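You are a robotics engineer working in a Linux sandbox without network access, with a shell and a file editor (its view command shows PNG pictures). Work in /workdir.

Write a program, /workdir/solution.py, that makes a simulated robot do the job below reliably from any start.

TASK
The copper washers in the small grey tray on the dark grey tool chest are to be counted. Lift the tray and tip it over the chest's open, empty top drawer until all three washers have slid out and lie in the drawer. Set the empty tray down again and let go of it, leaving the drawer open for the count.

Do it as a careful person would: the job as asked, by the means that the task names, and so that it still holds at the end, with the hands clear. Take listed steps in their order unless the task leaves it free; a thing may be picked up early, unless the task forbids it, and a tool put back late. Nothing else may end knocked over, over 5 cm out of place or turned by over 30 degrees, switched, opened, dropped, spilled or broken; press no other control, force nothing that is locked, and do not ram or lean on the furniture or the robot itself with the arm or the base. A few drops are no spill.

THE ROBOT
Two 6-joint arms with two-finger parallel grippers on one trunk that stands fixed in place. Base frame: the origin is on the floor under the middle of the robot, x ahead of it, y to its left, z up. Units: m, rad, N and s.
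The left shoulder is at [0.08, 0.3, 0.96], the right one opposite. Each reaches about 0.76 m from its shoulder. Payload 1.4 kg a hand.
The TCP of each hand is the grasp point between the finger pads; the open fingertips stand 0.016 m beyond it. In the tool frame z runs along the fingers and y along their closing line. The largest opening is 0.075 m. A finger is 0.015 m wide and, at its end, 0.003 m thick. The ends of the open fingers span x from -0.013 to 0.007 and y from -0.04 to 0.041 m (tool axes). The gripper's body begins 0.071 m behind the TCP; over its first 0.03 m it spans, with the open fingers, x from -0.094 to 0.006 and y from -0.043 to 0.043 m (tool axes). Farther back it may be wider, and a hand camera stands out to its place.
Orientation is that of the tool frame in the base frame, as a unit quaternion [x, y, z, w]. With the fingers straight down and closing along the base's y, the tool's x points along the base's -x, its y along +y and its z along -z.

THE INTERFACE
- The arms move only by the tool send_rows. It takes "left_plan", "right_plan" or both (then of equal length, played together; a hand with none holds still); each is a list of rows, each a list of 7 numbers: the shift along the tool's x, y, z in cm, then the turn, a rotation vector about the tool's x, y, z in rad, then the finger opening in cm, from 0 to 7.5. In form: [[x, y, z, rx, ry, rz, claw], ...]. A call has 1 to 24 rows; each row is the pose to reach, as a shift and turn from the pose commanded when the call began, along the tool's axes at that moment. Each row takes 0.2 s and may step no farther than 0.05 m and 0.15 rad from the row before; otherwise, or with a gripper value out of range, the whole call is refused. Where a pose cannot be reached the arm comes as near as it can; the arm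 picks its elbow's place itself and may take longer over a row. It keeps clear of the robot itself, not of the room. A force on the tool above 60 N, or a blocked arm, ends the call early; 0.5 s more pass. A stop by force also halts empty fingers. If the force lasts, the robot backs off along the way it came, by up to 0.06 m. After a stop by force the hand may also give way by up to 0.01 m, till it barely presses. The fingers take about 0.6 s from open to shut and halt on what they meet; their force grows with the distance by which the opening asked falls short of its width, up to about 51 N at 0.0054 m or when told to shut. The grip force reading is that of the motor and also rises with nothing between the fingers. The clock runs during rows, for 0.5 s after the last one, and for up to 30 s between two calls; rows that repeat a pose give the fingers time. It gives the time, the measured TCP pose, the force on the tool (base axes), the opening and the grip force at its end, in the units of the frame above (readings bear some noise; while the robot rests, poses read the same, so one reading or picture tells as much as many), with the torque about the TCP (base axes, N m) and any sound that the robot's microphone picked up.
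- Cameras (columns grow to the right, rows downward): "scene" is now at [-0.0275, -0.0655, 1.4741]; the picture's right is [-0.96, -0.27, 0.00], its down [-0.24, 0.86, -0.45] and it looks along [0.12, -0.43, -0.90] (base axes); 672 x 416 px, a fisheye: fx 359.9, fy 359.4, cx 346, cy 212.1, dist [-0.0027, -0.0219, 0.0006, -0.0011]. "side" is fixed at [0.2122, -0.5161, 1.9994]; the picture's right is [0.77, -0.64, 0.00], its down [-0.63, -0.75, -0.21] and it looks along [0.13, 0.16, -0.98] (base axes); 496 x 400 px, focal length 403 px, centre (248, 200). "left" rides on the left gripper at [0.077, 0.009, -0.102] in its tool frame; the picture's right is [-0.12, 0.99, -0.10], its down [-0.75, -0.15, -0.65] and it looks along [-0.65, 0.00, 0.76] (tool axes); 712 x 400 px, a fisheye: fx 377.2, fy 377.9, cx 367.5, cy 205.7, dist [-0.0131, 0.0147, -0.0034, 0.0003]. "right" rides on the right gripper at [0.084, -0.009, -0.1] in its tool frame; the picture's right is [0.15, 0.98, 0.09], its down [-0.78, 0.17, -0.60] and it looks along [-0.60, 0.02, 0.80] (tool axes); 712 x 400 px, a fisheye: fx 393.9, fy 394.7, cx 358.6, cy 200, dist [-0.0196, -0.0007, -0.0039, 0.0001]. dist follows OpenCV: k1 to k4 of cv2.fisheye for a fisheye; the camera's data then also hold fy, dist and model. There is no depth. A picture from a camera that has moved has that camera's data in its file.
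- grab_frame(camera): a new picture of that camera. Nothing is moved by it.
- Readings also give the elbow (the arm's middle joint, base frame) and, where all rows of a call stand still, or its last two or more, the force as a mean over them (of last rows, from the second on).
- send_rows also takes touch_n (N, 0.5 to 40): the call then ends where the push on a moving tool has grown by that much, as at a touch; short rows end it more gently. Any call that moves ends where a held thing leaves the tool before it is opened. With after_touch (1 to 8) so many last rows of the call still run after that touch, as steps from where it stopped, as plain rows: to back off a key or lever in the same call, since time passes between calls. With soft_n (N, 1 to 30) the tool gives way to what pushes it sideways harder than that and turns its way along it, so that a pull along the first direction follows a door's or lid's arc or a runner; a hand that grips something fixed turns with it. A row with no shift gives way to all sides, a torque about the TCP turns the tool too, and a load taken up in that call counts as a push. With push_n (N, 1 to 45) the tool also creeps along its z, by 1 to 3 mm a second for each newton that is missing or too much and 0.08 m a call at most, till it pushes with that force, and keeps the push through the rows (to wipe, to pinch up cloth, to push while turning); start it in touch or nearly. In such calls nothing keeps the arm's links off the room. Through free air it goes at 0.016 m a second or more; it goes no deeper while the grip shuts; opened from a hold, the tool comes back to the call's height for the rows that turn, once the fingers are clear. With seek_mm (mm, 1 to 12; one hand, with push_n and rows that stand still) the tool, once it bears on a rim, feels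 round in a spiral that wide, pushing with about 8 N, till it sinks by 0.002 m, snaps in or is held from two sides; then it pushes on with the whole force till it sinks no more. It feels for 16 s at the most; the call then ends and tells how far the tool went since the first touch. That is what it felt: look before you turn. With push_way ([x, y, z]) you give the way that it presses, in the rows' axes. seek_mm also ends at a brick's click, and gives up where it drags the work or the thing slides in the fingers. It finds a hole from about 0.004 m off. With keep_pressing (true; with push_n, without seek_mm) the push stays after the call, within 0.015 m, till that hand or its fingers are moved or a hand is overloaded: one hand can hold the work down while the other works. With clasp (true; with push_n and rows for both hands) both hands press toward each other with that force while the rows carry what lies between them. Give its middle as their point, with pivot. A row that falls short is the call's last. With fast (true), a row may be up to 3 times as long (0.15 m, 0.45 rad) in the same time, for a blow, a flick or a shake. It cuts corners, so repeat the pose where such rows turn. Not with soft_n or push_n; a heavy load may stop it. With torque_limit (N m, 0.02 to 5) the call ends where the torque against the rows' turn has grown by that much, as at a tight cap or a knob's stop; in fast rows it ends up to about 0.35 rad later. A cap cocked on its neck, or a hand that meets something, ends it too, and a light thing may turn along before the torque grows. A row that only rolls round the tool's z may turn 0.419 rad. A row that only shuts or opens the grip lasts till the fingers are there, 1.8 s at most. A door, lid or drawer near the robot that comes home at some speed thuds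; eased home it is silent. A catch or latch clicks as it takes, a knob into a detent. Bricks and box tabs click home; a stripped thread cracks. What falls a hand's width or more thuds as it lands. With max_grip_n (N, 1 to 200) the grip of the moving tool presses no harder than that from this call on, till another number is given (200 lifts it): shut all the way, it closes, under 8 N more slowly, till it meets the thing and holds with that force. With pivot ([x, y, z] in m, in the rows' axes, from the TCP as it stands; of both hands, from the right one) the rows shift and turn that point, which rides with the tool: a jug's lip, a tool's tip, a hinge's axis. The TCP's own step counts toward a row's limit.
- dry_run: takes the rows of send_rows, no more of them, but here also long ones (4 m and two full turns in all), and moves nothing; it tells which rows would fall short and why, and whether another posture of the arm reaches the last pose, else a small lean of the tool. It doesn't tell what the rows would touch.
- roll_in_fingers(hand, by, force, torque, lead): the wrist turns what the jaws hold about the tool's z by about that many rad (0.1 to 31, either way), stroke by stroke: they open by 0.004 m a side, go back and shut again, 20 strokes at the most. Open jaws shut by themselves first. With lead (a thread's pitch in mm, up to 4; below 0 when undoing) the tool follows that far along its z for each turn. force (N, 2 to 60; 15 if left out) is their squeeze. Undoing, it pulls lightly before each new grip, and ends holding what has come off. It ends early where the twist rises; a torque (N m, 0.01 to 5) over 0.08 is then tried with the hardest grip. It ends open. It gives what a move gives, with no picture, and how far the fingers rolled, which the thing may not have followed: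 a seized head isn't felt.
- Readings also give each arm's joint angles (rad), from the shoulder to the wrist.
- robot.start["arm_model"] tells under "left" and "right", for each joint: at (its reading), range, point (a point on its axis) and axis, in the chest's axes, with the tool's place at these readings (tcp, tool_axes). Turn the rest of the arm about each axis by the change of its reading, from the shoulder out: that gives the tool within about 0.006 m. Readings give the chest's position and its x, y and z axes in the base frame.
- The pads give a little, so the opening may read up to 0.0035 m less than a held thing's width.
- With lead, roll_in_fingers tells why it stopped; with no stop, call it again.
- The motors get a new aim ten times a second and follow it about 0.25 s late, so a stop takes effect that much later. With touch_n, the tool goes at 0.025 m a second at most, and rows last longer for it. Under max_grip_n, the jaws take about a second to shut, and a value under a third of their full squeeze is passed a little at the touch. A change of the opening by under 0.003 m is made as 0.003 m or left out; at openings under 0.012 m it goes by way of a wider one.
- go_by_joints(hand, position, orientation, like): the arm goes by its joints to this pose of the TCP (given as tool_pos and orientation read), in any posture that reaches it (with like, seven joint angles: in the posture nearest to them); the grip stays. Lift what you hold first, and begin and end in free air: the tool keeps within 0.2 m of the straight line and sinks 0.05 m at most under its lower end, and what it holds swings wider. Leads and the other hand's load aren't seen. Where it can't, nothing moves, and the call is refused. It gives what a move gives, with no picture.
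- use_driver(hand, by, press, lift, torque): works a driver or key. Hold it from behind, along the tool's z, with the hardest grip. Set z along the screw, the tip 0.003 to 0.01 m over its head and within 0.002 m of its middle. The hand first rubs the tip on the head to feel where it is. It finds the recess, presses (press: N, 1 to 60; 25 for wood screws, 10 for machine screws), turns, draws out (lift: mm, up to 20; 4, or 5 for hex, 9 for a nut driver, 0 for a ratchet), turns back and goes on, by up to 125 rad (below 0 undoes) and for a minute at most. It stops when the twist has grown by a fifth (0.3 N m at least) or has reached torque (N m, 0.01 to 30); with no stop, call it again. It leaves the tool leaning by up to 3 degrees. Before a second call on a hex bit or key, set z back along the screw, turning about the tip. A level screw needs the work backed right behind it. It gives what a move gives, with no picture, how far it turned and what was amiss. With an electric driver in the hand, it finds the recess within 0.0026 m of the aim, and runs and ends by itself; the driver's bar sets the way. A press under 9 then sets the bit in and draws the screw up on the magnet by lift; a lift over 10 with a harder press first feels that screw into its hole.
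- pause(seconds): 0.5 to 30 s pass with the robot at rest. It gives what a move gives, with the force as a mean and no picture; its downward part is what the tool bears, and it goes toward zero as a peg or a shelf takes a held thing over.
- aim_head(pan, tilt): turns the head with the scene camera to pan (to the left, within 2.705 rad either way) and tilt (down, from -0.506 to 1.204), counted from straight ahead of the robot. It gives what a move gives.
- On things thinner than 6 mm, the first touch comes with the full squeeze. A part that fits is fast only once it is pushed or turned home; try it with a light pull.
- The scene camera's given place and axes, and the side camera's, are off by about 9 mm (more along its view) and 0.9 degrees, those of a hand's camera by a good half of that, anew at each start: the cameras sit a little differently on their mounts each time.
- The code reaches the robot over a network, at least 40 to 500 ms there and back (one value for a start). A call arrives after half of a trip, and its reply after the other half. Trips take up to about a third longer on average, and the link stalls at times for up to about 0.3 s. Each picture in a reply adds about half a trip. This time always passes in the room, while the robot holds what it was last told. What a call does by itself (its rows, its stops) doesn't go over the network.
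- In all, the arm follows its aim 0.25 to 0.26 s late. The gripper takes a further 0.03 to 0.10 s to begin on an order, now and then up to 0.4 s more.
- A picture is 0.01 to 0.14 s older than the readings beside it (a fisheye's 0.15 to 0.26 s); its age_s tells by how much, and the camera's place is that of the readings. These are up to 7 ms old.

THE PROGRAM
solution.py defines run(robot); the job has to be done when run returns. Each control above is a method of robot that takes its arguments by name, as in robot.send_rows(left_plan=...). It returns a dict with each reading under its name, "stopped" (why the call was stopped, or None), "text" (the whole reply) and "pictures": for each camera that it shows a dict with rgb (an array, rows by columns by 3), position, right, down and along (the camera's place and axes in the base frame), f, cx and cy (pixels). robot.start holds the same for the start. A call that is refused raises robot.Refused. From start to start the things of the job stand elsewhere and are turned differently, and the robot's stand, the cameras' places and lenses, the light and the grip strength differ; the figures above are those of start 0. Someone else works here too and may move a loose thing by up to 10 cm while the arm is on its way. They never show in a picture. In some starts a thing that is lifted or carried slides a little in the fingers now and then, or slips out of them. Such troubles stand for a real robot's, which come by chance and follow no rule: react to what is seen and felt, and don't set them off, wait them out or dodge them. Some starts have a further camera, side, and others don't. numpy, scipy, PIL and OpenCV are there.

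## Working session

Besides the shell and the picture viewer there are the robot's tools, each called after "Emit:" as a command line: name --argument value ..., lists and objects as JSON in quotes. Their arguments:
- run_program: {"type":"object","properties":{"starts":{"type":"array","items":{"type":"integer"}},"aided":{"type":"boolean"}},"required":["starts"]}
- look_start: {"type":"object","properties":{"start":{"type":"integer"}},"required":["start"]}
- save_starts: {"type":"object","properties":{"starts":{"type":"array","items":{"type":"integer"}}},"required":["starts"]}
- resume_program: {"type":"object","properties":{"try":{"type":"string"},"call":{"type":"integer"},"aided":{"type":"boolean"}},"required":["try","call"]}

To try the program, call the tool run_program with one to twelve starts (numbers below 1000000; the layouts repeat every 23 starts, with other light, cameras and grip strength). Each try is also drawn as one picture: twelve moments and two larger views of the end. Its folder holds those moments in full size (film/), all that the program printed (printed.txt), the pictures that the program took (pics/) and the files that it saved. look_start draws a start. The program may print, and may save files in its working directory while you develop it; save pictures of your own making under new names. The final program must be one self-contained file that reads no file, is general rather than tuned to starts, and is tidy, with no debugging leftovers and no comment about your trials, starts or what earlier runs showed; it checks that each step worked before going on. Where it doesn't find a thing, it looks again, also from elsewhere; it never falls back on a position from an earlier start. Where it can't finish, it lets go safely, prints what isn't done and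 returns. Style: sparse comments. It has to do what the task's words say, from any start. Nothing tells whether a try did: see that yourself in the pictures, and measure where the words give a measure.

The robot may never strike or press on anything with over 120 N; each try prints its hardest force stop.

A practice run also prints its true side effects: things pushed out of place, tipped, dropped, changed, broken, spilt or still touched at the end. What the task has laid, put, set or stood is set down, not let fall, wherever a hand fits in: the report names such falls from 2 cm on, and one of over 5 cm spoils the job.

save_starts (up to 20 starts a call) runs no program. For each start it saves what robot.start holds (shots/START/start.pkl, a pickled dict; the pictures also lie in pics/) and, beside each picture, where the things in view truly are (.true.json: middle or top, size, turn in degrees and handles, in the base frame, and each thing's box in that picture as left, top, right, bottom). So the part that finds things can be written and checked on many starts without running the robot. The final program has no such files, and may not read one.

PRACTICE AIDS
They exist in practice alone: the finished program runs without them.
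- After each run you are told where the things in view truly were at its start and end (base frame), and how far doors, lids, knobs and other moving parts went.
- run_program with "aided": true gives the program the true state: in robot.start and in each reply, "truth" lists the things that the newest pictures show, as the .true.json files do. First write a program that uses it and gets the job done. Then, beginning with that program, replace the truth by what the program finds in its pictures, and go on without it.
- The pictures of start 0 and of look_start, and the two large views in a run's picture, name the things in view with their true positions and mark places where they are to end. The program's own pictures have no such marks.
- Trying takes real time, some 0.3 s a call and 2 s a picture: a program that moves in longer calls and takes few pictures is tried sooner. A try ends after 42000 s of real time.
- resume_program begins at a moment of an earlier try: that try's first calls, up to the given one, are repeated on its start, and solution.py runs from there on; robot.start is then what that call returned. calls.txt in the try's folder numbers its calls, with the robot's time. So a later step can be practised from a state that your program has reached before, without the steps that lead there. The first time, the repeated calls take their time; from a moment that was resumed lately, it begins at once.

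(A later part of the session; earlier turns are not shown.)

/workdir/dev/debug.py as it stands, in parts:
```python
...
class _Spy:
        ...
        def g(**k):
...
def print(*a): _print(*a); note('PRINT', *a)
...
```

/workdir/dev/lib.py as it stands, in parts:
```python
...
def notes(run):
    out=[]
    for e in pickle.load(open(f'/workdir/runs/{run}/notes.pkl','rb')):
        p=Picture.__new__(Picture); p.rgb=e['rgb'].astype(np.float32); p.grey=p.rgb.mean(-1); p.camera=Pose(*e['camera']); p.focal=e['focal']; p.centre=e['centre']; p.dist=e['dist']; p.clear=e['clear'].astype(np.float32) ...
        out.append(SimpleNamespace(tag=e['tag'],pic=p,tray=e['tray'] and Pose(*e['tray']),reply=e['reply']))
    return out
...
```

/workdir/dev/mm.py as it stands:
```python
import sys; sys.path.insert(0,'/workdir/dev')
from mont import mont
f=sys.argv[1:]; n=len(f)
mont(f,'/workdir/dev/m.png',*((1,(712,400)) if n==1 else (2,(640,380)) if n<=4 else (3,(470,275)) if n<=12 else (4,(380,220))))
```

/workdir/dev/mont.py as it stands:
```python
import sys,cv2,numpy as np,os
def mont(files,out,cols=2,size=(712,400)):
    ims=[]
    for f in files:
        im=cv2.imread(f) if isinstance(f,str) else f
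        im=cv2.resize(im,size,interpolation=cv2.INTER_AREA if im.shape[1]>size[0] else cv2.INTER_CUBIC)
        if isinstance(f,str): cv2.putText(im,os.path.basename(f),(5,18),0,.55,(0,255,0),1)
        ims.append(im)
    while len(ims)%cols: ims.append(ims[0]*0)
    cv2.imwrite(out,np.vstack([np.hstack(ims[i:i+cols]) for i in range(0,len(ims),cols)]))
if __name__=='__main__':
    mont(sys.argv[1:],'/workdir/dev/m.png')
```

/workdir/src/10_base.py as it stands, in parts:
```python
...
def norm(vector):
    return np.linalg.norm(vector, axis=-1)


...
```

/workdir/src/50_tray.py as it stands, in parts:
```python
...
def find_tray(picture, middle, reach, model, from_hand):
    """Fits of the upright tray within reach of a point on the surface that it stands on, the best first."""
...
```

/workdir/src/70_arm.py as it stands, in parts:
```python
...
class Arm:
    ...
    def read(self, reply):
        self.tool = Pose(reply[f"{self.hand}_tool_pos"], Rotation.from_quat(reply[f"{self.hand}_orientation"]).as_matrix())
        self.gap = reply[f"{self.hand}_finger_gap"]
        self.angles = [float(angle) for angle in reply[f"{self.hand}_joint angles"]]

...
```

Emit:
run_program --starts '[100,101,102,103,104,105,106,107,108,109,110,111]'

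```text
start 100: the program ran to its end; ended at 140 s after 89 calls; force stops 0; side effects: none; picture: runs/016_start100/film.png
truly, at the start (base frame, m): bolt tray middle [0.346, 0.708, 0.859], turned 89.0 degrees; grey chest first drawer inside top [0.355, 0.493, 0.693], turned 21.0 degrees; sealing washer middle [0.345, 0.688, 0.849], turned 89.0 degrees; sealing washer middle [0.328, 0.728, 0.849], turned 89.0 degrees; sealing washer middle [0.366, 0.728, 0.849], turned 89.0 degrees; paste tin middle [0.092, 0.602, 0.904], turned 9.0 degrees; wax tub middle [0.068, 0.855, 0.889], turned 44.0 degrees; grey chest first drawer middle [0.37, 0.455, 0.718], slid to 0.2863 (shut 0.0, open 0.312)
truly, at the end (base frame, m): bolt tray middle [0.346, 0.71, 0.859], turned 85.0 degrees; grey chest first drawer inside top [0.355, 0.493, 0.693], turned 21.0 degrees; sealing washer middle [0.307, 0.431, 0.694], turned 89.0 degrees; sealing washer middle [0.334, 0.422, 0.694], turned -55.0 degrees; sealing washer middle [0.294, 0.424, 0.696], turned -82.0 degrees; paste tin middle [0.092, 0.602, 0.904], turned 9.0 degrees; grey chest first drawer middle [0.37, 0.455, 0.718], slid to 0.2863 (shut 0.0, open 0.312)
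truly, parts that move: grey chest first drawer slides from 0 (shut) to 312 (open) mm: 286.3 at the start, 286.3 to 286.3 on the way, 286.3 at the end; grey chest third drawer slides from 0 (shut) to 312 (open) mm: 0 at the start, 0 to 0 on the way, 0 at the end
The tray stands empty on the chest; 3 of 3 washers are in sight in the drawer.

start 101: the program ran to its end; ended at 147 s after 80 calls; force stops 0; side effects: none; picture: runs/016_start101/film.png
truly, at the start (base frame, m): bolt tray middle [0.426, 0.72, 0.862], turned 47.0 degrees; grey chest first drawer inside top [0.313, 0.597, 0.696], turned -21.0 degrees; sealing washer middle [0.413, 0.705, 0.852], turned 47.0 degrees; sealing washer middle [0.427, 0.747, 0.852], turned 47.0 degrees; sealing washer middle [0.455, 0.721, 0.852], turned 47.0 degrees; grey chest first drawer middle [0.298, 0.558, 0.721], slid to 0.236 (shut 0.0, open 0.312); paste tin middle [0.246, 0.821, 0.907], turned -64.0 degrees; balance weight middle [0.712, -0.294, 0.793], turned -31.0 degrees; grey chest second drawer middle [0.383, 0.778, 0.621], slid to 0.0 (shut 0.0, open 0.312); balancer main switch middle [0.664, -0.374, 0.647], turned to 0.0 degrees (shut 0.0, open 90.0); wax tub middle [0.279, 1.034, 0.892], turned 113.0 degrees; balance weight middle [0.815, -0.356, 0.793], turned -31.0 degrees; grey chest third drawer middle [0.383, 0.778, 0.521], slid to 0.0 (shut 0.0, open 0.312)
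truly, at the end (base frame, m): bolt tray middle [0.435, 0.722, 0.862], turned 44.0 degrees; grey chest first drawer inside top [0.313, 0.597, 0.696], turned -21.0 degrees; sealing washer middle [0.187, 0.562, 0.697], turned 13.0 degrees; sealing washer middle [0.273, 0.484, 0.697], turned -155.0 degrees; sealing washer middle [0.212, 0.59, 0.697], turned 177.0 degrees; grey chest first drawer middle [0.298, 0.558, 0.721], slid to 0.236 (shut 0.0, open 0.312)
truly, parts that move: grey chest first drawer slides from 0 (shut) to 312 (open) mm: 236 at the start, 236 to 236 on the way, 236 at the end; grey chest second drawer slides from 0 (shut) to 312 (open) mm: 0 at the start, 0 to 0 on the way, 0 at the end; balancer main switch turns from 0 (shut) to 90 (open) degrees: 0 at the start, 0 to 0 on the way, 0 at the end; grey chest third drawer slides from 0 (shut) to 312 (open) mm: 0 at the start, 0 to 0 on the way, 0 at the end
The tray stands empty on the chest; 3 of 3 washers are in sight in the drawer.

start 102: the program ran to its end; ended at 108 s after 66 calls; force stops 0; side effects: none; picture: runs/016_start102/film.png
truly, at the start (base frame, m): bolt tray middle [0.676, -0.036, 0.849], turned 0.0 degrees; grey chest first drawer inside top [0.476, -0.05, 0.683], turned -68.0 degrees; sealing washer middle [0.656, -0.036, 0.84], turned 0.0 degrees; sealing washer middle [0.696, -0.018, 0.84], turned 0.0 degrees; sealing washer middle [0.696, -0.056, 0.84], turned 0.0 degrees; grey chest first drawer middle [0.437, -0.065, 0.709], slid to 0.2714 (shut 0.0, open 0.312); paste tin middle [0.601, 0.111, 0.894], turned -29.0 degrees
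truly, at the end (base frame, m): bolt tray middle [0.681, -0.029, 0.849], turned -1.0 degrees; grey chest first drawer inside top [0.476, -0.05, 0.683], turned -68.0 degrees; sealing washer middle [0.392, 0.025, 0.685], turned -100.0 degrees; sealing washer middle [0.416, -0.058, 0.685], turned 62.0 degrees; sealing washer middle [0.366, 0.019, 0.686], turned -36.0 degrees; ratchet middle [0.127, 0.626, 0.719], turned -25.0 degrees; combination spanner middle [0.18, 0.741, 0.806], turned -26.0 degrees
truly, parts that move: grey chest first drawer slides from 0 (shut) to 312 (open) mm: 271.4 at the start, 271.4 to 271.4 on the way, 271.4 at the end; grey chest second drawer slides from 0 (shut) to 312 (open) mm: 0 at the start, 0 to 0 on the way, 0 at the end; grey chest third drawer slides from 0 (shut) to 312 (open) mm: 0 at the start, 0 to 0 on the way, 0 at the end
The tray stands empty on the chest; 3 of 3 washers are in sight in the drawer.

start 103: the program ran to its end; ended at 133 s after 85 calls; force stops 0; side effects: none; picture: runs/016_start103/film.png
truly, at the start (base frame, m): bolt tray middle [0.765, -0.228, 0.86], turned -40.0 degrees; grey chest first drawer inside top [0.683, -0.087, 0.694], turned -108.0 degrees; sealing washer middle [0.75, -0.215, 0.851], turned -40.0 degrees; sealing washer middle [0.792, -0.227, 0.851], turned -40.0 degrees; sealing washer middle [0.767, -0.256, 0.851], turned -40.0 degrees; grey chest first drawer middle [0.644, -0.075, 0.72], slid to 0.22 (shut 0.0, open 0.312)
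truly, at the end (base frame, m): bolt tray middle [0.773, -0.222, 0.86], turned -38.0 degrees; grey chest first drawer inside top [0.683, -0.087, 0.694], turned -108.0 degrees; sealing washer middle [0.57, -0.051, 0.696], turned -62.0 degrees; sealing washer middle [0.587, -0.075, 0.696], turned -86.0 degrees; sealing washer middle [0.599, -0.026, 0.696], turned -109.0 degrees
truly, parts that move: grey chest first drawer slides from 0 (shut) to 312 (open) mm: 220 at the start, 220 to 220 on the way, 220 at the end; grey chest second drawer slides from 0 (shut) to 312 (open) mm: 0 at the start, 0 to 0 on the way, 0 at the end; grey chest third drawer slides from 0 (shut) to 312 (open) mm: 46.9 at the start, 46.9 to 46.9 on the way, 46.9 at the end
The tray stands empty on the chest; 3 of 3 washers are in sight in the drawer.

start 104: the program ran to its end; ended at 126 s after 75 calls; force stops 0; side effects: none; picture: runs/016_start104/film.png
truly, at the start (base frame, m): bolt tray middle [0.347, 0.816, 0.862], turned 52.0 degrees; grey chest first drawer inside top [0.249, 0.623, 0.696], turned -16.0 degrees; sealing washer middle [0.335, 0.8, 0.852], turned 52.0 degrees; sealing washer middle [0.346, 0.843, 0.852], turned 52.0 degrees; sealing washer middle [0.375, 0.819, 0.852], turned 52.0 degrees; grey chest first drawer middle [0.238, 0.584, 0.721], slid to 0.2837 (shut 0.0, open 0.312); balance weight middle [0.739, -0.183, 0.793], turned -26.0 degrees; balancer main switch middle [0.698, -0.267, 0.647], turned to 0.0 degrees (shut 0.0, open 90.0)
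truly, at the end (base frame, m): bolt tray middle [0.357, 0.829, 0.862], turned 51.0 degrees; grey chest first drawer inside top [0.249, 0.623, 0.696], turned -16.0 degrees; sealing washer middle [0.201, 0.562, 0.697], turned 41.0 degrees; sealing washer middle [0.181, 0.617, 0.697], turned 154.0 degrees; sealing washer middle [0.143, 0.62, 0.697], turned 4.0 degrees; grey chest first drawer middle [0.238, 0.584, 0.721], slid to 0.2837 (shut 0.0, open 0.312)
truly, parts that move: grey chest first drawer slides from 0 (shut) to 312 (open) mm: 283.7 at the start, 283.7 to 283.7 on the way, 283.7 at the end; balancer main switch turns from 0 (shut) to 90 (open) degrees: 0 at the start, 0 to 0 on the way, 0 at the end; grey chest second drawer slides from 0 (shut) to 312 (open) mm: 0 at the start, 0 to 0 on the way, 0 at the end; grey chest third drawer slides from 0 (shut) to 312 (open) mm: 0 at the start, 0 to 0 on the way, 0 at the end
The tray stands empty on the chest; 3 of 3 washers are in sight in the drawer.

start 105: the program ran to its end; ended at 107 s after 71 calls; force stops 0; side effects: none; picture: runs/016_start105/film.png
truly, at the start (base frame, m): bolt tray middle [0.676, -0.043, 0.854], turned 0.0 degrees; grey chest first drawer inside top [0.506, 0.008, 0.688], turned -68.0 degrees; sealing washer middle [0.656, -0.043, 0.844], turned 0.0 degrees; sealing washer middle [0.696, -0.025, 0.844], turned 0.0 degrees; sealing washer middle [0.696, -0.063, 0.844], turned 0.0 degrees; paste tin middle [0.607, 0.138, 0.899], turned -16.0 degrees; grey chest first drawer middle [0.468, -0.007, 0.713], slid to 0.2382 (shut 0.0, open 0.312); wax tub middle [0.783, 0.277, 0.884], turned -64.0 degrees
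truly, at the end (base frame, m): bolt tray middle [0.683, -0.037, 0.854], turned -2.0 degrees; grey chest first drawer inside top [0.506, 0.008, 0.688], turned -68.0 degrees; sealing washer middle [0.384, 0.044, 0.689], turned 69.0 degrees; sealing washer middle [0.465, 0.026, 0.689], turned 165.0 degrees; sealing washer middle [0.433, 0.012, 0.689], turned -21.0 degrees
truly, parts that move: grey chest first drawer slides from 0 (shut) to 312 (open) mm: 238.2 at the start, 238.2 to 238.2 on the way, 238.2 at the end; grey chest second drawer slides from 0 (shut) to 312 (open) mm: 0 at the start, 0 to 0 on the way, 0 at the end; grey chest third drawer slides from 0 (shut) to 312 (open) mm: 41.6 at the start, 41.6 to 41.6 on the way, 41.6 at the end
The tray stands empty on the chest; 3 of 3 washers are in sight in the drawer.

start 106: the program ran to its end; ended at 119 s after 76 calls; force stops 0; side effects: none; picture: runs/016_start106/film.png
truly, at the start (base frame, m): bolt tray middle [0.348, 0.798, 0.861], turned 42.0 degrees; grey chest first drawer inside top [0.263, 0.6, 0.695], turned -26.0 degrees; sealing washer middle [0.333, 0.784, 0.852], turned 42.0 degrees; sealing washer middle [0.351, 0.824, 0.852], turned 42.0 degrees; sealing washer middle [0.376, 0.796, 0.852], turned 42.0 degrees; balance weight middle [0.61, -0.268, 0.792], turned -36.0 degrees; balancer main switch middle [0.555, -0.343, 0.646], turned to 0.0 degrees (shut 0.0, open 90.0); balance weight middle [0.707, -0.339, 0.792], turned -36.0 degrees; grey chest first drawer middle [0.245, 0.563, 0.721], slid to 0.2972 (shut 0.0, open 0.312); pliers middle [0.772, -0.213, 0.791], turned 34.0 degrees; balance weight middle [0.804, -0.409, 0.792], turned -36.0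 degrees
truly, at the end (base frame, m): bolt tray middle [0.354, 0.81, 0.861], turned 42.0 degrees; grey chest first drawer inside top [0.263, 0.6, 0.695], turned -26.0 degrees; sealing washer middle [0.174, 0.61, 0.697], turned 7.0 degrees; sealing washer middle [0.199, 0.563, 0.699], turned 12.0 degrees; sealing washer middle [0.214, 0.584, 0.697], turned 132.0 degrees; grey chest first drawer middle [0.245, 0.563, 0.721], slid to 0.2972 (shut 0.0, open 0.312)
truly, parts that move: balancer main switch turns from 0 (shut) to 90 (open) degrees: 0 at the start, 0 to 0 on the way, 0 at the end; grey chest first drawer slides from 0 (shut) to 312 (open) mm: 297.2 at the start, 297.2 to 297.2 on the way, 297.2 at the end; grey chest second drawer slides from 0 (shut) to 312 (open) mm: 0 at the start, 0 to 0 on the way, 0 at the end; grey chest third drawer slides from 0 (shut) to 312 (open) mm: 0 at the start, 0 to 0 on the way, 0 at the end
The tray stands empty on the chest; 3 of 3 washers are in sight in the drawer.

start 107: the program ran to its end; ended at 106 s after 77 calls; force stops 0; side effects: none; picture: runs/016_start107/film.png
truly, at the start (base frame, m): bolt tray middle [0.667, -0.163, 0.849], turned -6.0 degrees; grey chest first drawer inside top [0.459, -0.185, 0.683], turned -74.0 degrees; sealing washer middle [0.647, -0.161, 0.84], turned -6.0 degrees; sealing washer middle [0.688, -0.147, 0.84], turned -6.0 degrees; sealing washer middle [0.685, -0.185, 0.84], turned -6.0 degrees; grey chest first drawer middle [0.42, -0.196, 0.709], slid to 0.2752 (shut 0.0, open 0.312); paste tin middle [0.561, 0.031, 0.894], turned -113.0 degrees; red chest first drawer middle [0.259, 0.659, 0.828], slid to 0.0 (shut 0.0, open 0.328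); rag tub middle [0.393, 0.729, 1.039], turned -31.0 degrees
truly, at the end (base frame, m): bolt tray middle [0.683, -0.181, 0.849], turned -8.0 degrees; grey chest first drawer inside top [0.459, -0.185, 0.683], turned -74.0 degrees; sealing washer middle [0.428, -0.182, 0.685], turned -68.0 degrees; sealing washer middle [0.449, -0.206, 0.685], turned -122.0 degrees; sealing washer middle [0.469, -0.166, 0.685], turned -159.0 degrees; red chest first drawer middle [0.259, 0.659, 0.828], slid to 0.0 (shut 0.0, open 0.328); rag tub middle [0.393, 0.729, 1.039], turned -31.0 degrees; grey chest first drawer middle [0.42, -0.196, 0.709], slid to 0.2752 (shut 0.0, open 0.312); red chest second drawer middle [0.259, 0.659, 0.728], slid to 0.0 (shut 0.0, open 0.328)
truly, parts that move: grey chest first drawer slides from 0 (shut) to 312 (open) mm: 275.2 at the start, 275.2 to 275.2 on the way, 275.2 at the end; red chest first drawer slides from 0 (shut) to 328 (open) mm: 0 at the start, 0 to 0 on the way, 0 at the end; red chest second drawer slides from 0 (shut) to 328 (open) mm: 0 at the start, 0 to 0 on the way, 0 at the end; grey chest second drawer slides from 0 (shut) to 312 (open) mm: 0 at the start, 0 to 0 on the way, 0 at the end; grey chest third drawer slides from 0 (shut) to 312 (open) mm: 58 at the start, 58 to 58 on the way, 58 at the end
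The tray stands empty on the chest; 3 of 3 washers are in sight in the drawer.

start 108: the program ran to its end; ended at 94 s after 66 calls; force stops 0; side effects: none; picture: runs/016_start108/film.png
truly, at the start (base frame, m): bolt tray middle [0.636, -0.12, 0.852], turned -7.0 degrees; grey chest first drawer inside top [0.408, -0.131, 0.686], turned -75.0 degrees; sealing washer middle [0.616, -0.118, 0.842], turned -7.0 degrees; sealing washer middle [0.658, -0.105, 0.842], turned -7.0 degrees; sealing washer middle [0.653, -0.142, 0.842], turned -7.0 degrees; grey chest first drawer middle [0.368, -0.142, 0.712], slid to 0.2976 (shut 0.0, open 0.312); paste tin middle [0.586, 0.022, 0.897], turned -48.0 degrees
truly, at the end (base frame, m): bolt tray middle [0.655, -0.123, 0.852], turned -13.0 degrees; grey chest first drawer inside top [0.408, -0.131, 0.686], turned -75.0 degrees; sealing washer middle [0.405, -0.117, 0.687], turned -129.0 degrees; sealing washer middle [0.361, -0.093, 0.687], turned 77.0 degrees; sealing washer middle [0.435, -0.024, 0.687], turned 30.0 degrees; red chest first drawer middle [0.248, 0.723, 0.831], slid to 0.0 (shut 0.0, open 0.328); rag tub middle [0.384, 0.79, 1.042], turned -32.0 degrees; grey chest first drawer middle [0.368, -0.142, 0.712], slid to 0.2976 (shut 0.0, open 0.312)
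truly, parts that move: grey chest first drawer slides from 0 (shut) to 312 (open) mm: 297.6 at the start, 297.6 to 297.6 on the way, 297.6 at the end; red chest first drawer slides from 0 (shut) to 328 (open) mm: 0 at the start, 0 to 0 on the way, 0 at the end; grey chest second drawer slides from 0 (shut) to 312 (open) mm: 0 at the start, 0 to 0 on the way, 0 at the end; grey chest third drawer slides from 0 (shut) to 312 (open) mm: 45.3 at the start, 45.3 to 45.3 on the way, 45.3 at the end
The tray stands empty on the chest; 3 of 3 washers are in sight in the drawer.

start 109: the program ran to its end; ended at 93 s after 68 calls; force stops 0; side effects: none; picture: runs/016_start109/film.png
truly, at the start (base frame, m): bolt tray middle [0.68, -0.046, 0.854], turned -4.0 degrees; grey chest first drawer inside top [0.45, -0.026, 0.688], turned -72.0 degrees; sealing washer middle [0.66, -0.044, 0.844], turned -4.0 degrees; sealing washer middle [0.702, -0.029, 0.844], turned -4.0 degrees; sealing washer middle [0.699, -0.067, 0.844], turned -4.0 degrees; paste tin middle [0.648, 0.125, 0.899], turned -112.0 degrees; grey chest first drawer middle [0.411, -0.038, 0.714], slid to 0.3045 (shut 0.0, open 0.312); wax tub middle [0.819, 0.248, 0.884], turned -64.0 degrees
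truly, at the end (base frame, m): bolt tray middle [0.689, -0.042, 0.854], turned -10.0 degrees; grey chest first drawer inside top [0.45, -0.026, 0.688], turned -72.0 degrees; sealing washer middle [0.291, -0.012, 0.689], turned -105.0 degrees; sealing washer middle [0.394, -0.006, 0.689], turned 20.0 degrees; sealing washer middle [0.432, 0.041, 0.689], turned 151.0 degrees
truly, parts that move: grey chest first drawer slides from 0 (shut) to 312 (open) mm: 304.5 at the start, 304.5 to 304.5 on the way, 304.5 at the end; grey chest second drawer slides from 0 (shut) to 312 (open) mm: 0 at the start, 0 to 0 on the way, 0 at the end; grey chest third drawer slides from 0 (shut) to 312 (open) mm: 0 at the start, 0 to 0 on the way, 0 at the end
The tray stands empty on the chest; 3 of 3 washers are in sight in the drawer.

start 110: the program ran to its end; ended at 93 s after 67 calls; force stops 0; side effects: none; picture: runs/016_start110/film.png
truly, at the start (base frame, m): bolt tray middle [0.598, 0.019, 0.848], turned 0.0 degrees; grey chest first drawer inside top [0.404, -0.074, 0.682], turned -68.0 degrees; sealing washer middle [0.578, 0.019, 0.838], turned 0.0 degrees; sealing washer middle [0.618, 0.036, 0.838], turned 0.0 degrees; sealing washer middle [0.617, -0.002, 0.838], turned 0.0 degrees; paste tin middle [0.534, 0.237, 0.893], turned -59.0 degrees; grey chest first drawer middle [0.366, -0.089, 0.708], slid to 0.3076 (shut 0.0, open 0.312); wax tub middle [0.723, 0.294, 0.878], turned -111.0 degrees
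truly, at the end (base frame, m): bolt tray middle [0.614, 0.027, 0.848], turned -4.0 degrees; grey chest first drawer inside top [0.404, -0.074, 0.682], turned -68.0 degrees; sealing washer middle [0.275, -0.077, 0.683], turned -89.0 degrees; sealing washer middle [0.348, -0.085, 0.683], turned 16.0 degrees; sealing washer middle [0.369, -0.036, 0.683], turned -108.0 degrees; paste tin middle [0.534, 0.237, 0.893], turned -59.0 degrees; combination spanner middle [0.102, 0.669, 0.805], turned 155.0 degrees; combination spanner middle [0.129, 0.698, 0.805], turned -26.0 degrees; red chest first drawer middle [0.143, 0.728, 0.827], slid to 0.0359 (shut 0.0, open 0.328)
truly, parts that move: grey chest first drawer slides from 0 (shut) to 312 (open) mm: 307.6 at the start, 307.6 to 307.6 on the way, 307.6 at the end; red chest first drawer slides from 0 (shut) to 328 (open) mm: 35.9 at the start, 35.9 to 35.9 on the way, 35.9 at the end; grey chest second drawer slides from 0 (shut) to 312 (open) mm: 48 at the start, 48 to 48 on the way, 48 at the end; grey chest third drawer slides from 0 (shut) to 312 (open) mm: 33.3 at the start, 33.3 to 33.3 on the way, 33.3 at the end
The tray stands empty on the chest; 3 of 3 washers are in sight in the drawer.

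start 111: the program ran to its end; ended at 118 s after 66 calls; force stops 0; side effects: none; picture: runs/016_start111/film.png
truly, at the start (base frame, m): bolt tray middle [0.706, -0.116, 0.852], turned 2.0 degrees; grey chest first drawer inside top [0.497, -0.098, 0.686], turned -66.0 degrees; sealing washer middle [0.686, -0.117, 0.842], turned 2.0 degrees; sealing washer middle [0.726, -0.098, 0.842], turned 2.0 degrees; sealing washer middle [0.727, -0.136, 0.842], turned 2.0 degrees; grey chest first drawer middle [0.459, -0.114, 0.711], slid to 0.2798 (shut 0.0, open 0.312)
truly, at the end (base frame, m): bolt tray middle [0.715, -0.115, 0.852], turned 0.0 degrees; grey chest first drawer inside top [0.497, -0.098, 0.686], turned -66.0 degrees; sealing washer middle [0.457, 0.002, 0.687], turned 24.0 degrees; sealing washer middle [0.461, -0.054, 0.689], turned -100.0 degrees; sealing washer middle [0.43, -0.055, 0.687], turned -143.0 degrees; red chest first drawer middle [0.194, 0.715, 0.83], slid to 0.0 (shut 0.0, open 0.328); rag tub middle [0.318, 0.802, 1.042], turned -23.0 degrees; ratchet middle [0.14, 0.588, 0.722], turned -23.0 degrees; extension bar middle [0.158, 0.636, 0.715], turned -25.0 degrees; red chest second drawer middle [0.176, 0.675, 0.73], slid to 0.0444 (shut 0.0, open 0.328)
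truly, parts that move: grey chest first drawer slides from 0 (shut) to 312 (open) mm: 279.8 at the start, 279.8 to 279.8 on the way, 279.8 at the end; red chest first drawer slides from 0 (shut) to 328 (open) mm: 0 at the start, 0 to 0 on the way, 0 at the end; red chest second drawer slides from 0 (shut) to 328 (open) mm: 44.4 at the start, 44.4 to 44.4 on the way, 44.4 at the end; grey chest second drawer slides from 0 (shut) to 312 (open) mm: 0 at the start, 0 to 0 on the way, 0 at the end; grey chest third drawer slides from 0 (shut) to 312 (open) mm: 50.2 at the start, 50.2 to 50.2 on the way, 50.2 at the end
The tray stands empty on the chest; 3 of 3 washers are in sight in the drawer.
```

```bash
cd /workdir && cat > dev/st.py <<'EOF'
import sys,glob,re,numpy as np
for f in sorted(glob.glob(f'/workdir/runs/{sys.argv[1]}*/notes.txt')):
    L=[l.rstrip('\n') for l in open(f)]; g=lambda t:[[float(x) for x in re.findall(r'-?\d+\.?\d*(?:e[+-]\d+)?',l.split(' '+t+' ',1)[1])] for l in L if l.split()[2]==t and ' '+t+' ' in l]
    top=g('top')[0] if g('top') else [0]*7; cl=g('close'); h=g('held'); tm=lambda t:[int(l.split()[1][1:]) for l in L if l.split()[2]==t]
    print(f.split('start')[1].split('/')[0],'ch',[c[1] for c in g('chest')],'sp',[s[:1] for s in g('spotted')],'si',[(s[0],s[5]) for s in g('sight')],'top %.2f e%d/%d'%(top[0],1000*np.hypot(*top[1:3]),1000*np.hypot(top[1]-top[4],top[2]-top[5])),
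      'cl',[(round(c[0],2),round(np.linalg.norm(c[4:]))) for c in cl],'miss',[np.round(s[1:]).astype(int).tolist() for s in g('shut')],'held',[(round(x[0],2),round(x[-1])) for x in h],'pour',[p[0] for p in g('pour')],'show',[(s[0],int(s[-1])) for s in g('show')],'dn',[np.round(d[2:]).astype(int).tolist() for d in g('down')][-1:],'carry',tm('down')[-1]-tm('shut')[-1] if tm('down') else None,'cnt',len(g('count')),[l[:90] for l in L if ' ! ' in l and 'thud' not in l])
EOF
python dev/st.py 016 | tr -d ","
```

```text
100 ch [0.011 0.44] sp [[0.869]] si [(0.883 3.59) (0.736 3.96) (0.886 4.01)] top 0.30 e26/14 cl [(0.58 11) (0.74 7)] miss [[-3 -5 -1]] held [(0.8 58) (0.83 58) (0.76 60) (0.76 58)] pour [0.306] show [(0.089 1)] dn [[-1 -59]] carry 52 cnt 1 []
101 ch [0.433] sp [[0.884]] si [(0.923 2.52) (0.929 2.13)] top 0.32 e35/17 cl [(0.85 20) (0.75 5)] miss [[-2 -3 2]] held [(0.77 60) (0.8 60) (0.81 60) (0.81 60)] pour [0.024] show [(0.05 0)] dn [[2 -12]] carry 50 cnt 2 []
102 ch [0.535] sp [[0.814]] si [(0.9 1.84) (0.892 1.63)] top 0.44 e14/3 cl [(0.76 7) (0.57 14)] miss [[-1 -5 -3]] held [(0.66 58) (0.61 58) (0.6 60) (0.65 61)] pour [0.002] show [(0.583 0)] dn [[2 -12]] carry 48 cnt 1 []
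103 ch [0.48] sp [[0.914]] si [(0.919 3.57) (0.914 3.55)] top 0.47 e28/2 cl [(0.72 11) (0.69 14)] miss [[2 2 -6]] held [(0.3 64) (0.4 64) (0.38 64) (0.42 65)] pour [3.75] show [(0.388 0)] dn [[0 -19]] carry 45 cnt 2 []
104 ch [0.352] sp [[0.881]] si [(0.929 2.42) (0.931 2.3)] top 0.36 e30/13 cl [(0.72 11) (0.8 4)] miss [[0 -2 4]] held [(0.81 59) (0.82 63) (0.83 66) (0.83 66)] pour [0.001] show [(0.329 0)] dn [[4 -13]] carry 47 cnt 1 []
105 ch [0.599] sp [[0.904]] si [(0.913 4.1) (0.916 4.02)] top 0.46 e6/1 cl [(0.83 14) (0.72 7)] miss [[-3 3 0]] held [(0.75 59) (0.76 62) (0.81 62) (0.78 62)] pour [0.076] show [(0.51 0)] dn [[2 -18]] carry 44 cnt 1 []
106 ch [0.405] sp [[0.837]] si [(0.898 7.46) (0.926 7.07)] top 0.49 e21/12 cl [(0.8 26) (0.76 5)] miss [[1 1 3]] held [(0.82 60) (0.81 61) (0.84 61) (0.85 59)] pour [0.027] show [(0.393 0)] dn [[2 -14]] carry 44 cnt 1 []
107 ch [0.454] sp [[]] si [(0.901 6.12) (0.929 6.23)] top 0.00 e0/0 cl [(0.73 21) (0.78 8)] miss [[0 -1 -1]] held [(0.77 60) (0.71 60) (0.69 60) (0.73 61)] pour [0.003] show [(0.515 0)] dn [[3 -18]] carry 38 cnt 1 []
108 ch [0.462] sp [[0.907]] si [(0.917 3.06) (0.903 2.85)] top 0.39 e30/16 cl [(0.61 6) (0.73 7)] miss [[1 -2 -1]] held [(0.54 58) (0.66 60) (0.72 56) (0.72 60)] pour [0.0] show [(0.586 0)] dn [[1 -20]] carry 42 cnt 1 []
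109 ch [0.544] sp [[0.904]] si [(0.854 0.275) (0.862 0.391)] top 0.41 e14/7 cl [(0.62 10) (0.68 2)] miss [[2 -3 1]] held [(0.65 59) (0.69 60) (0.79 60) (0.73 60)] pour [0.004] show [(0.584 0)] dn [[3 -18]] carry 39 cnt 1 []
110 ch [0.368] sp [[0.88]] si [(0.866 1.26) (0.808 1.62)] top 0.47 e17/15 cl [(0.79 6) (0.67 6)] miss [[6 -1 1]] held [(0.7 59) (0.79 61) (0.71 64) (0.8 63)] pour [0.001] show [(0.505 0)] dn [[2 -17]] carry 39 cnt 1 []
111 ch [0.51] sp [[0.898]] si [(0.923 2.76) (0.922 2.8)] top 0.47 e16/3 cl [(0.82 9) (0.75 4)] miss [[1 2 2]] held [(0.84 62) (0.71 61) (0.72 57) (0.84 59)] pour [0.005] show [(0.548 0)] dn [[1 -18]] carry 52 cnt 1 []
```

```bash
cd /workdir && python dev/mm.py runs/016_start107/n02_spotted.jpg runs/016_start100/n01_chest.jpg runs/016_start100/n*_show.jpg runs/016_start101/n*_show.jpg $(ls runs/016_start103/n*_held.jpg | head -1)  runs/016_start102/n07_close.jpg; cd dev; python - <<'EOF'
from lib import *
n=notes('016_start107')[1]
for f in find_tray(n.pic,np.array([.667,-.163,.834]),.3,body_edges,False)[:3]: print(f.quality,f.pos,np.degrees(f.yaw))
print(open('/workdir/runs/016_start107/notes.txt').read()[:300])
EOF
```

```text
0.6157397799153663 [ 0.699 -0.187  0.834] 174.01591355418003
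0.5312477701937941 [0.72  0.051 0.834] 45.89173077021312
0.41722163339574597 [ 0.67  -0.184  0.834] 173.8197444964119
16 t19 chest -1.15 0.454 [0.57 -0.18 0.84] -74.1 0.266
16 t19 spotted None
19 t28 sight 0.901 [0.687 -0.161 0.861] [171 6.12] 3
19 t28 true [0.654 -0.17 0.84]
19 t28 grasp right 0.000 [32.6 48.5 21.3] 60
24 t35 close 0.732 [72.1 50.6 69.3] [-16.8 9.53 8.09]
30 t41 close 0.782 [29.7 43.4 27.5] [-2.53
```

View /workdir/dev/m.png

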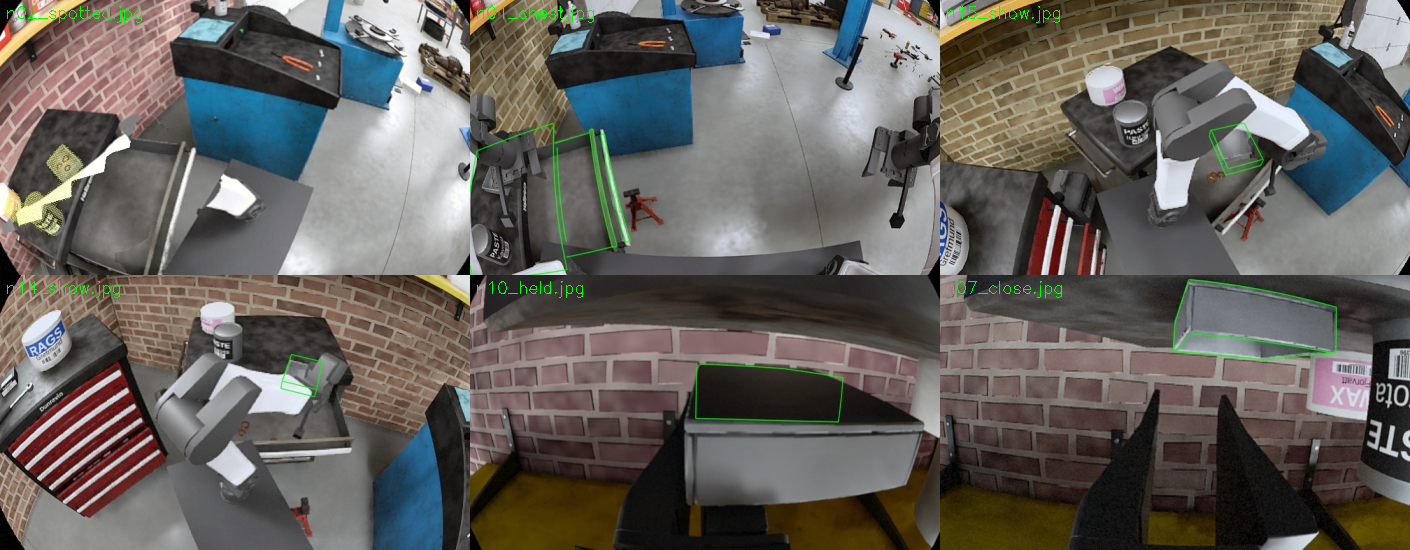

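```bash
cd /workdir && python dev/mm.py runs/016_start*/n*_tipped.jpg
```

```text
(no output)
```

View /workdir/dev/m.png

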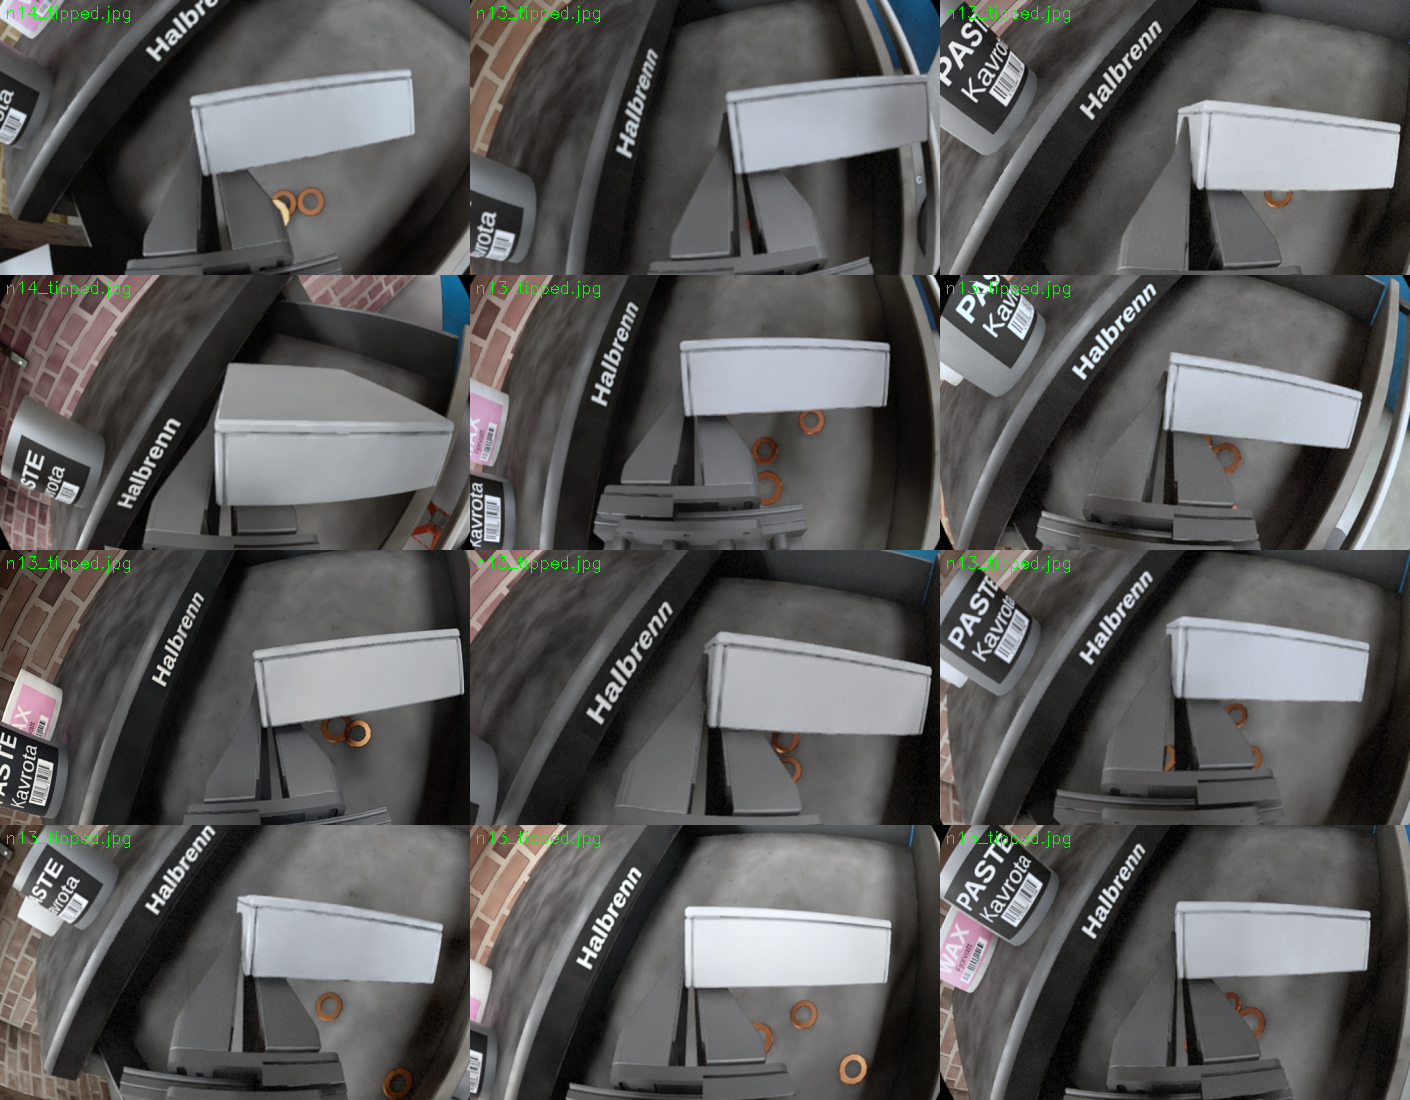

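```bash
cd /workdir && for r in runs/00[4-9]_start0 runs/00[89]_start20; do echo == $r; grep -n -i -E "left the tool|slip|stopped" $r/printed.txt | cut -c1-220 | head -5; done; grep -c . runs/009_start20/calls.txt; grep -n -B3 -A3 -i "left the tool" runs/009_start20/printed.txt runs/009_start0/printed.txt -h | cut -c1-200 | head -40
```

```text
== runs/004_start0
== runs/005_start0
== runs/007_start0
== runs/008_start0
8:STOP 24.2 stopped in row 5 (right hand): the held thing left the tool; the commanded pose is now the measured one 0.0
== runs/009_start0
== runs/008_start20
8:STOP 29.1 stopped in row 5 (left hand): the held thing left the tool; the commanded pose is now the measured one 0.0
== runs/009_start20
14
```

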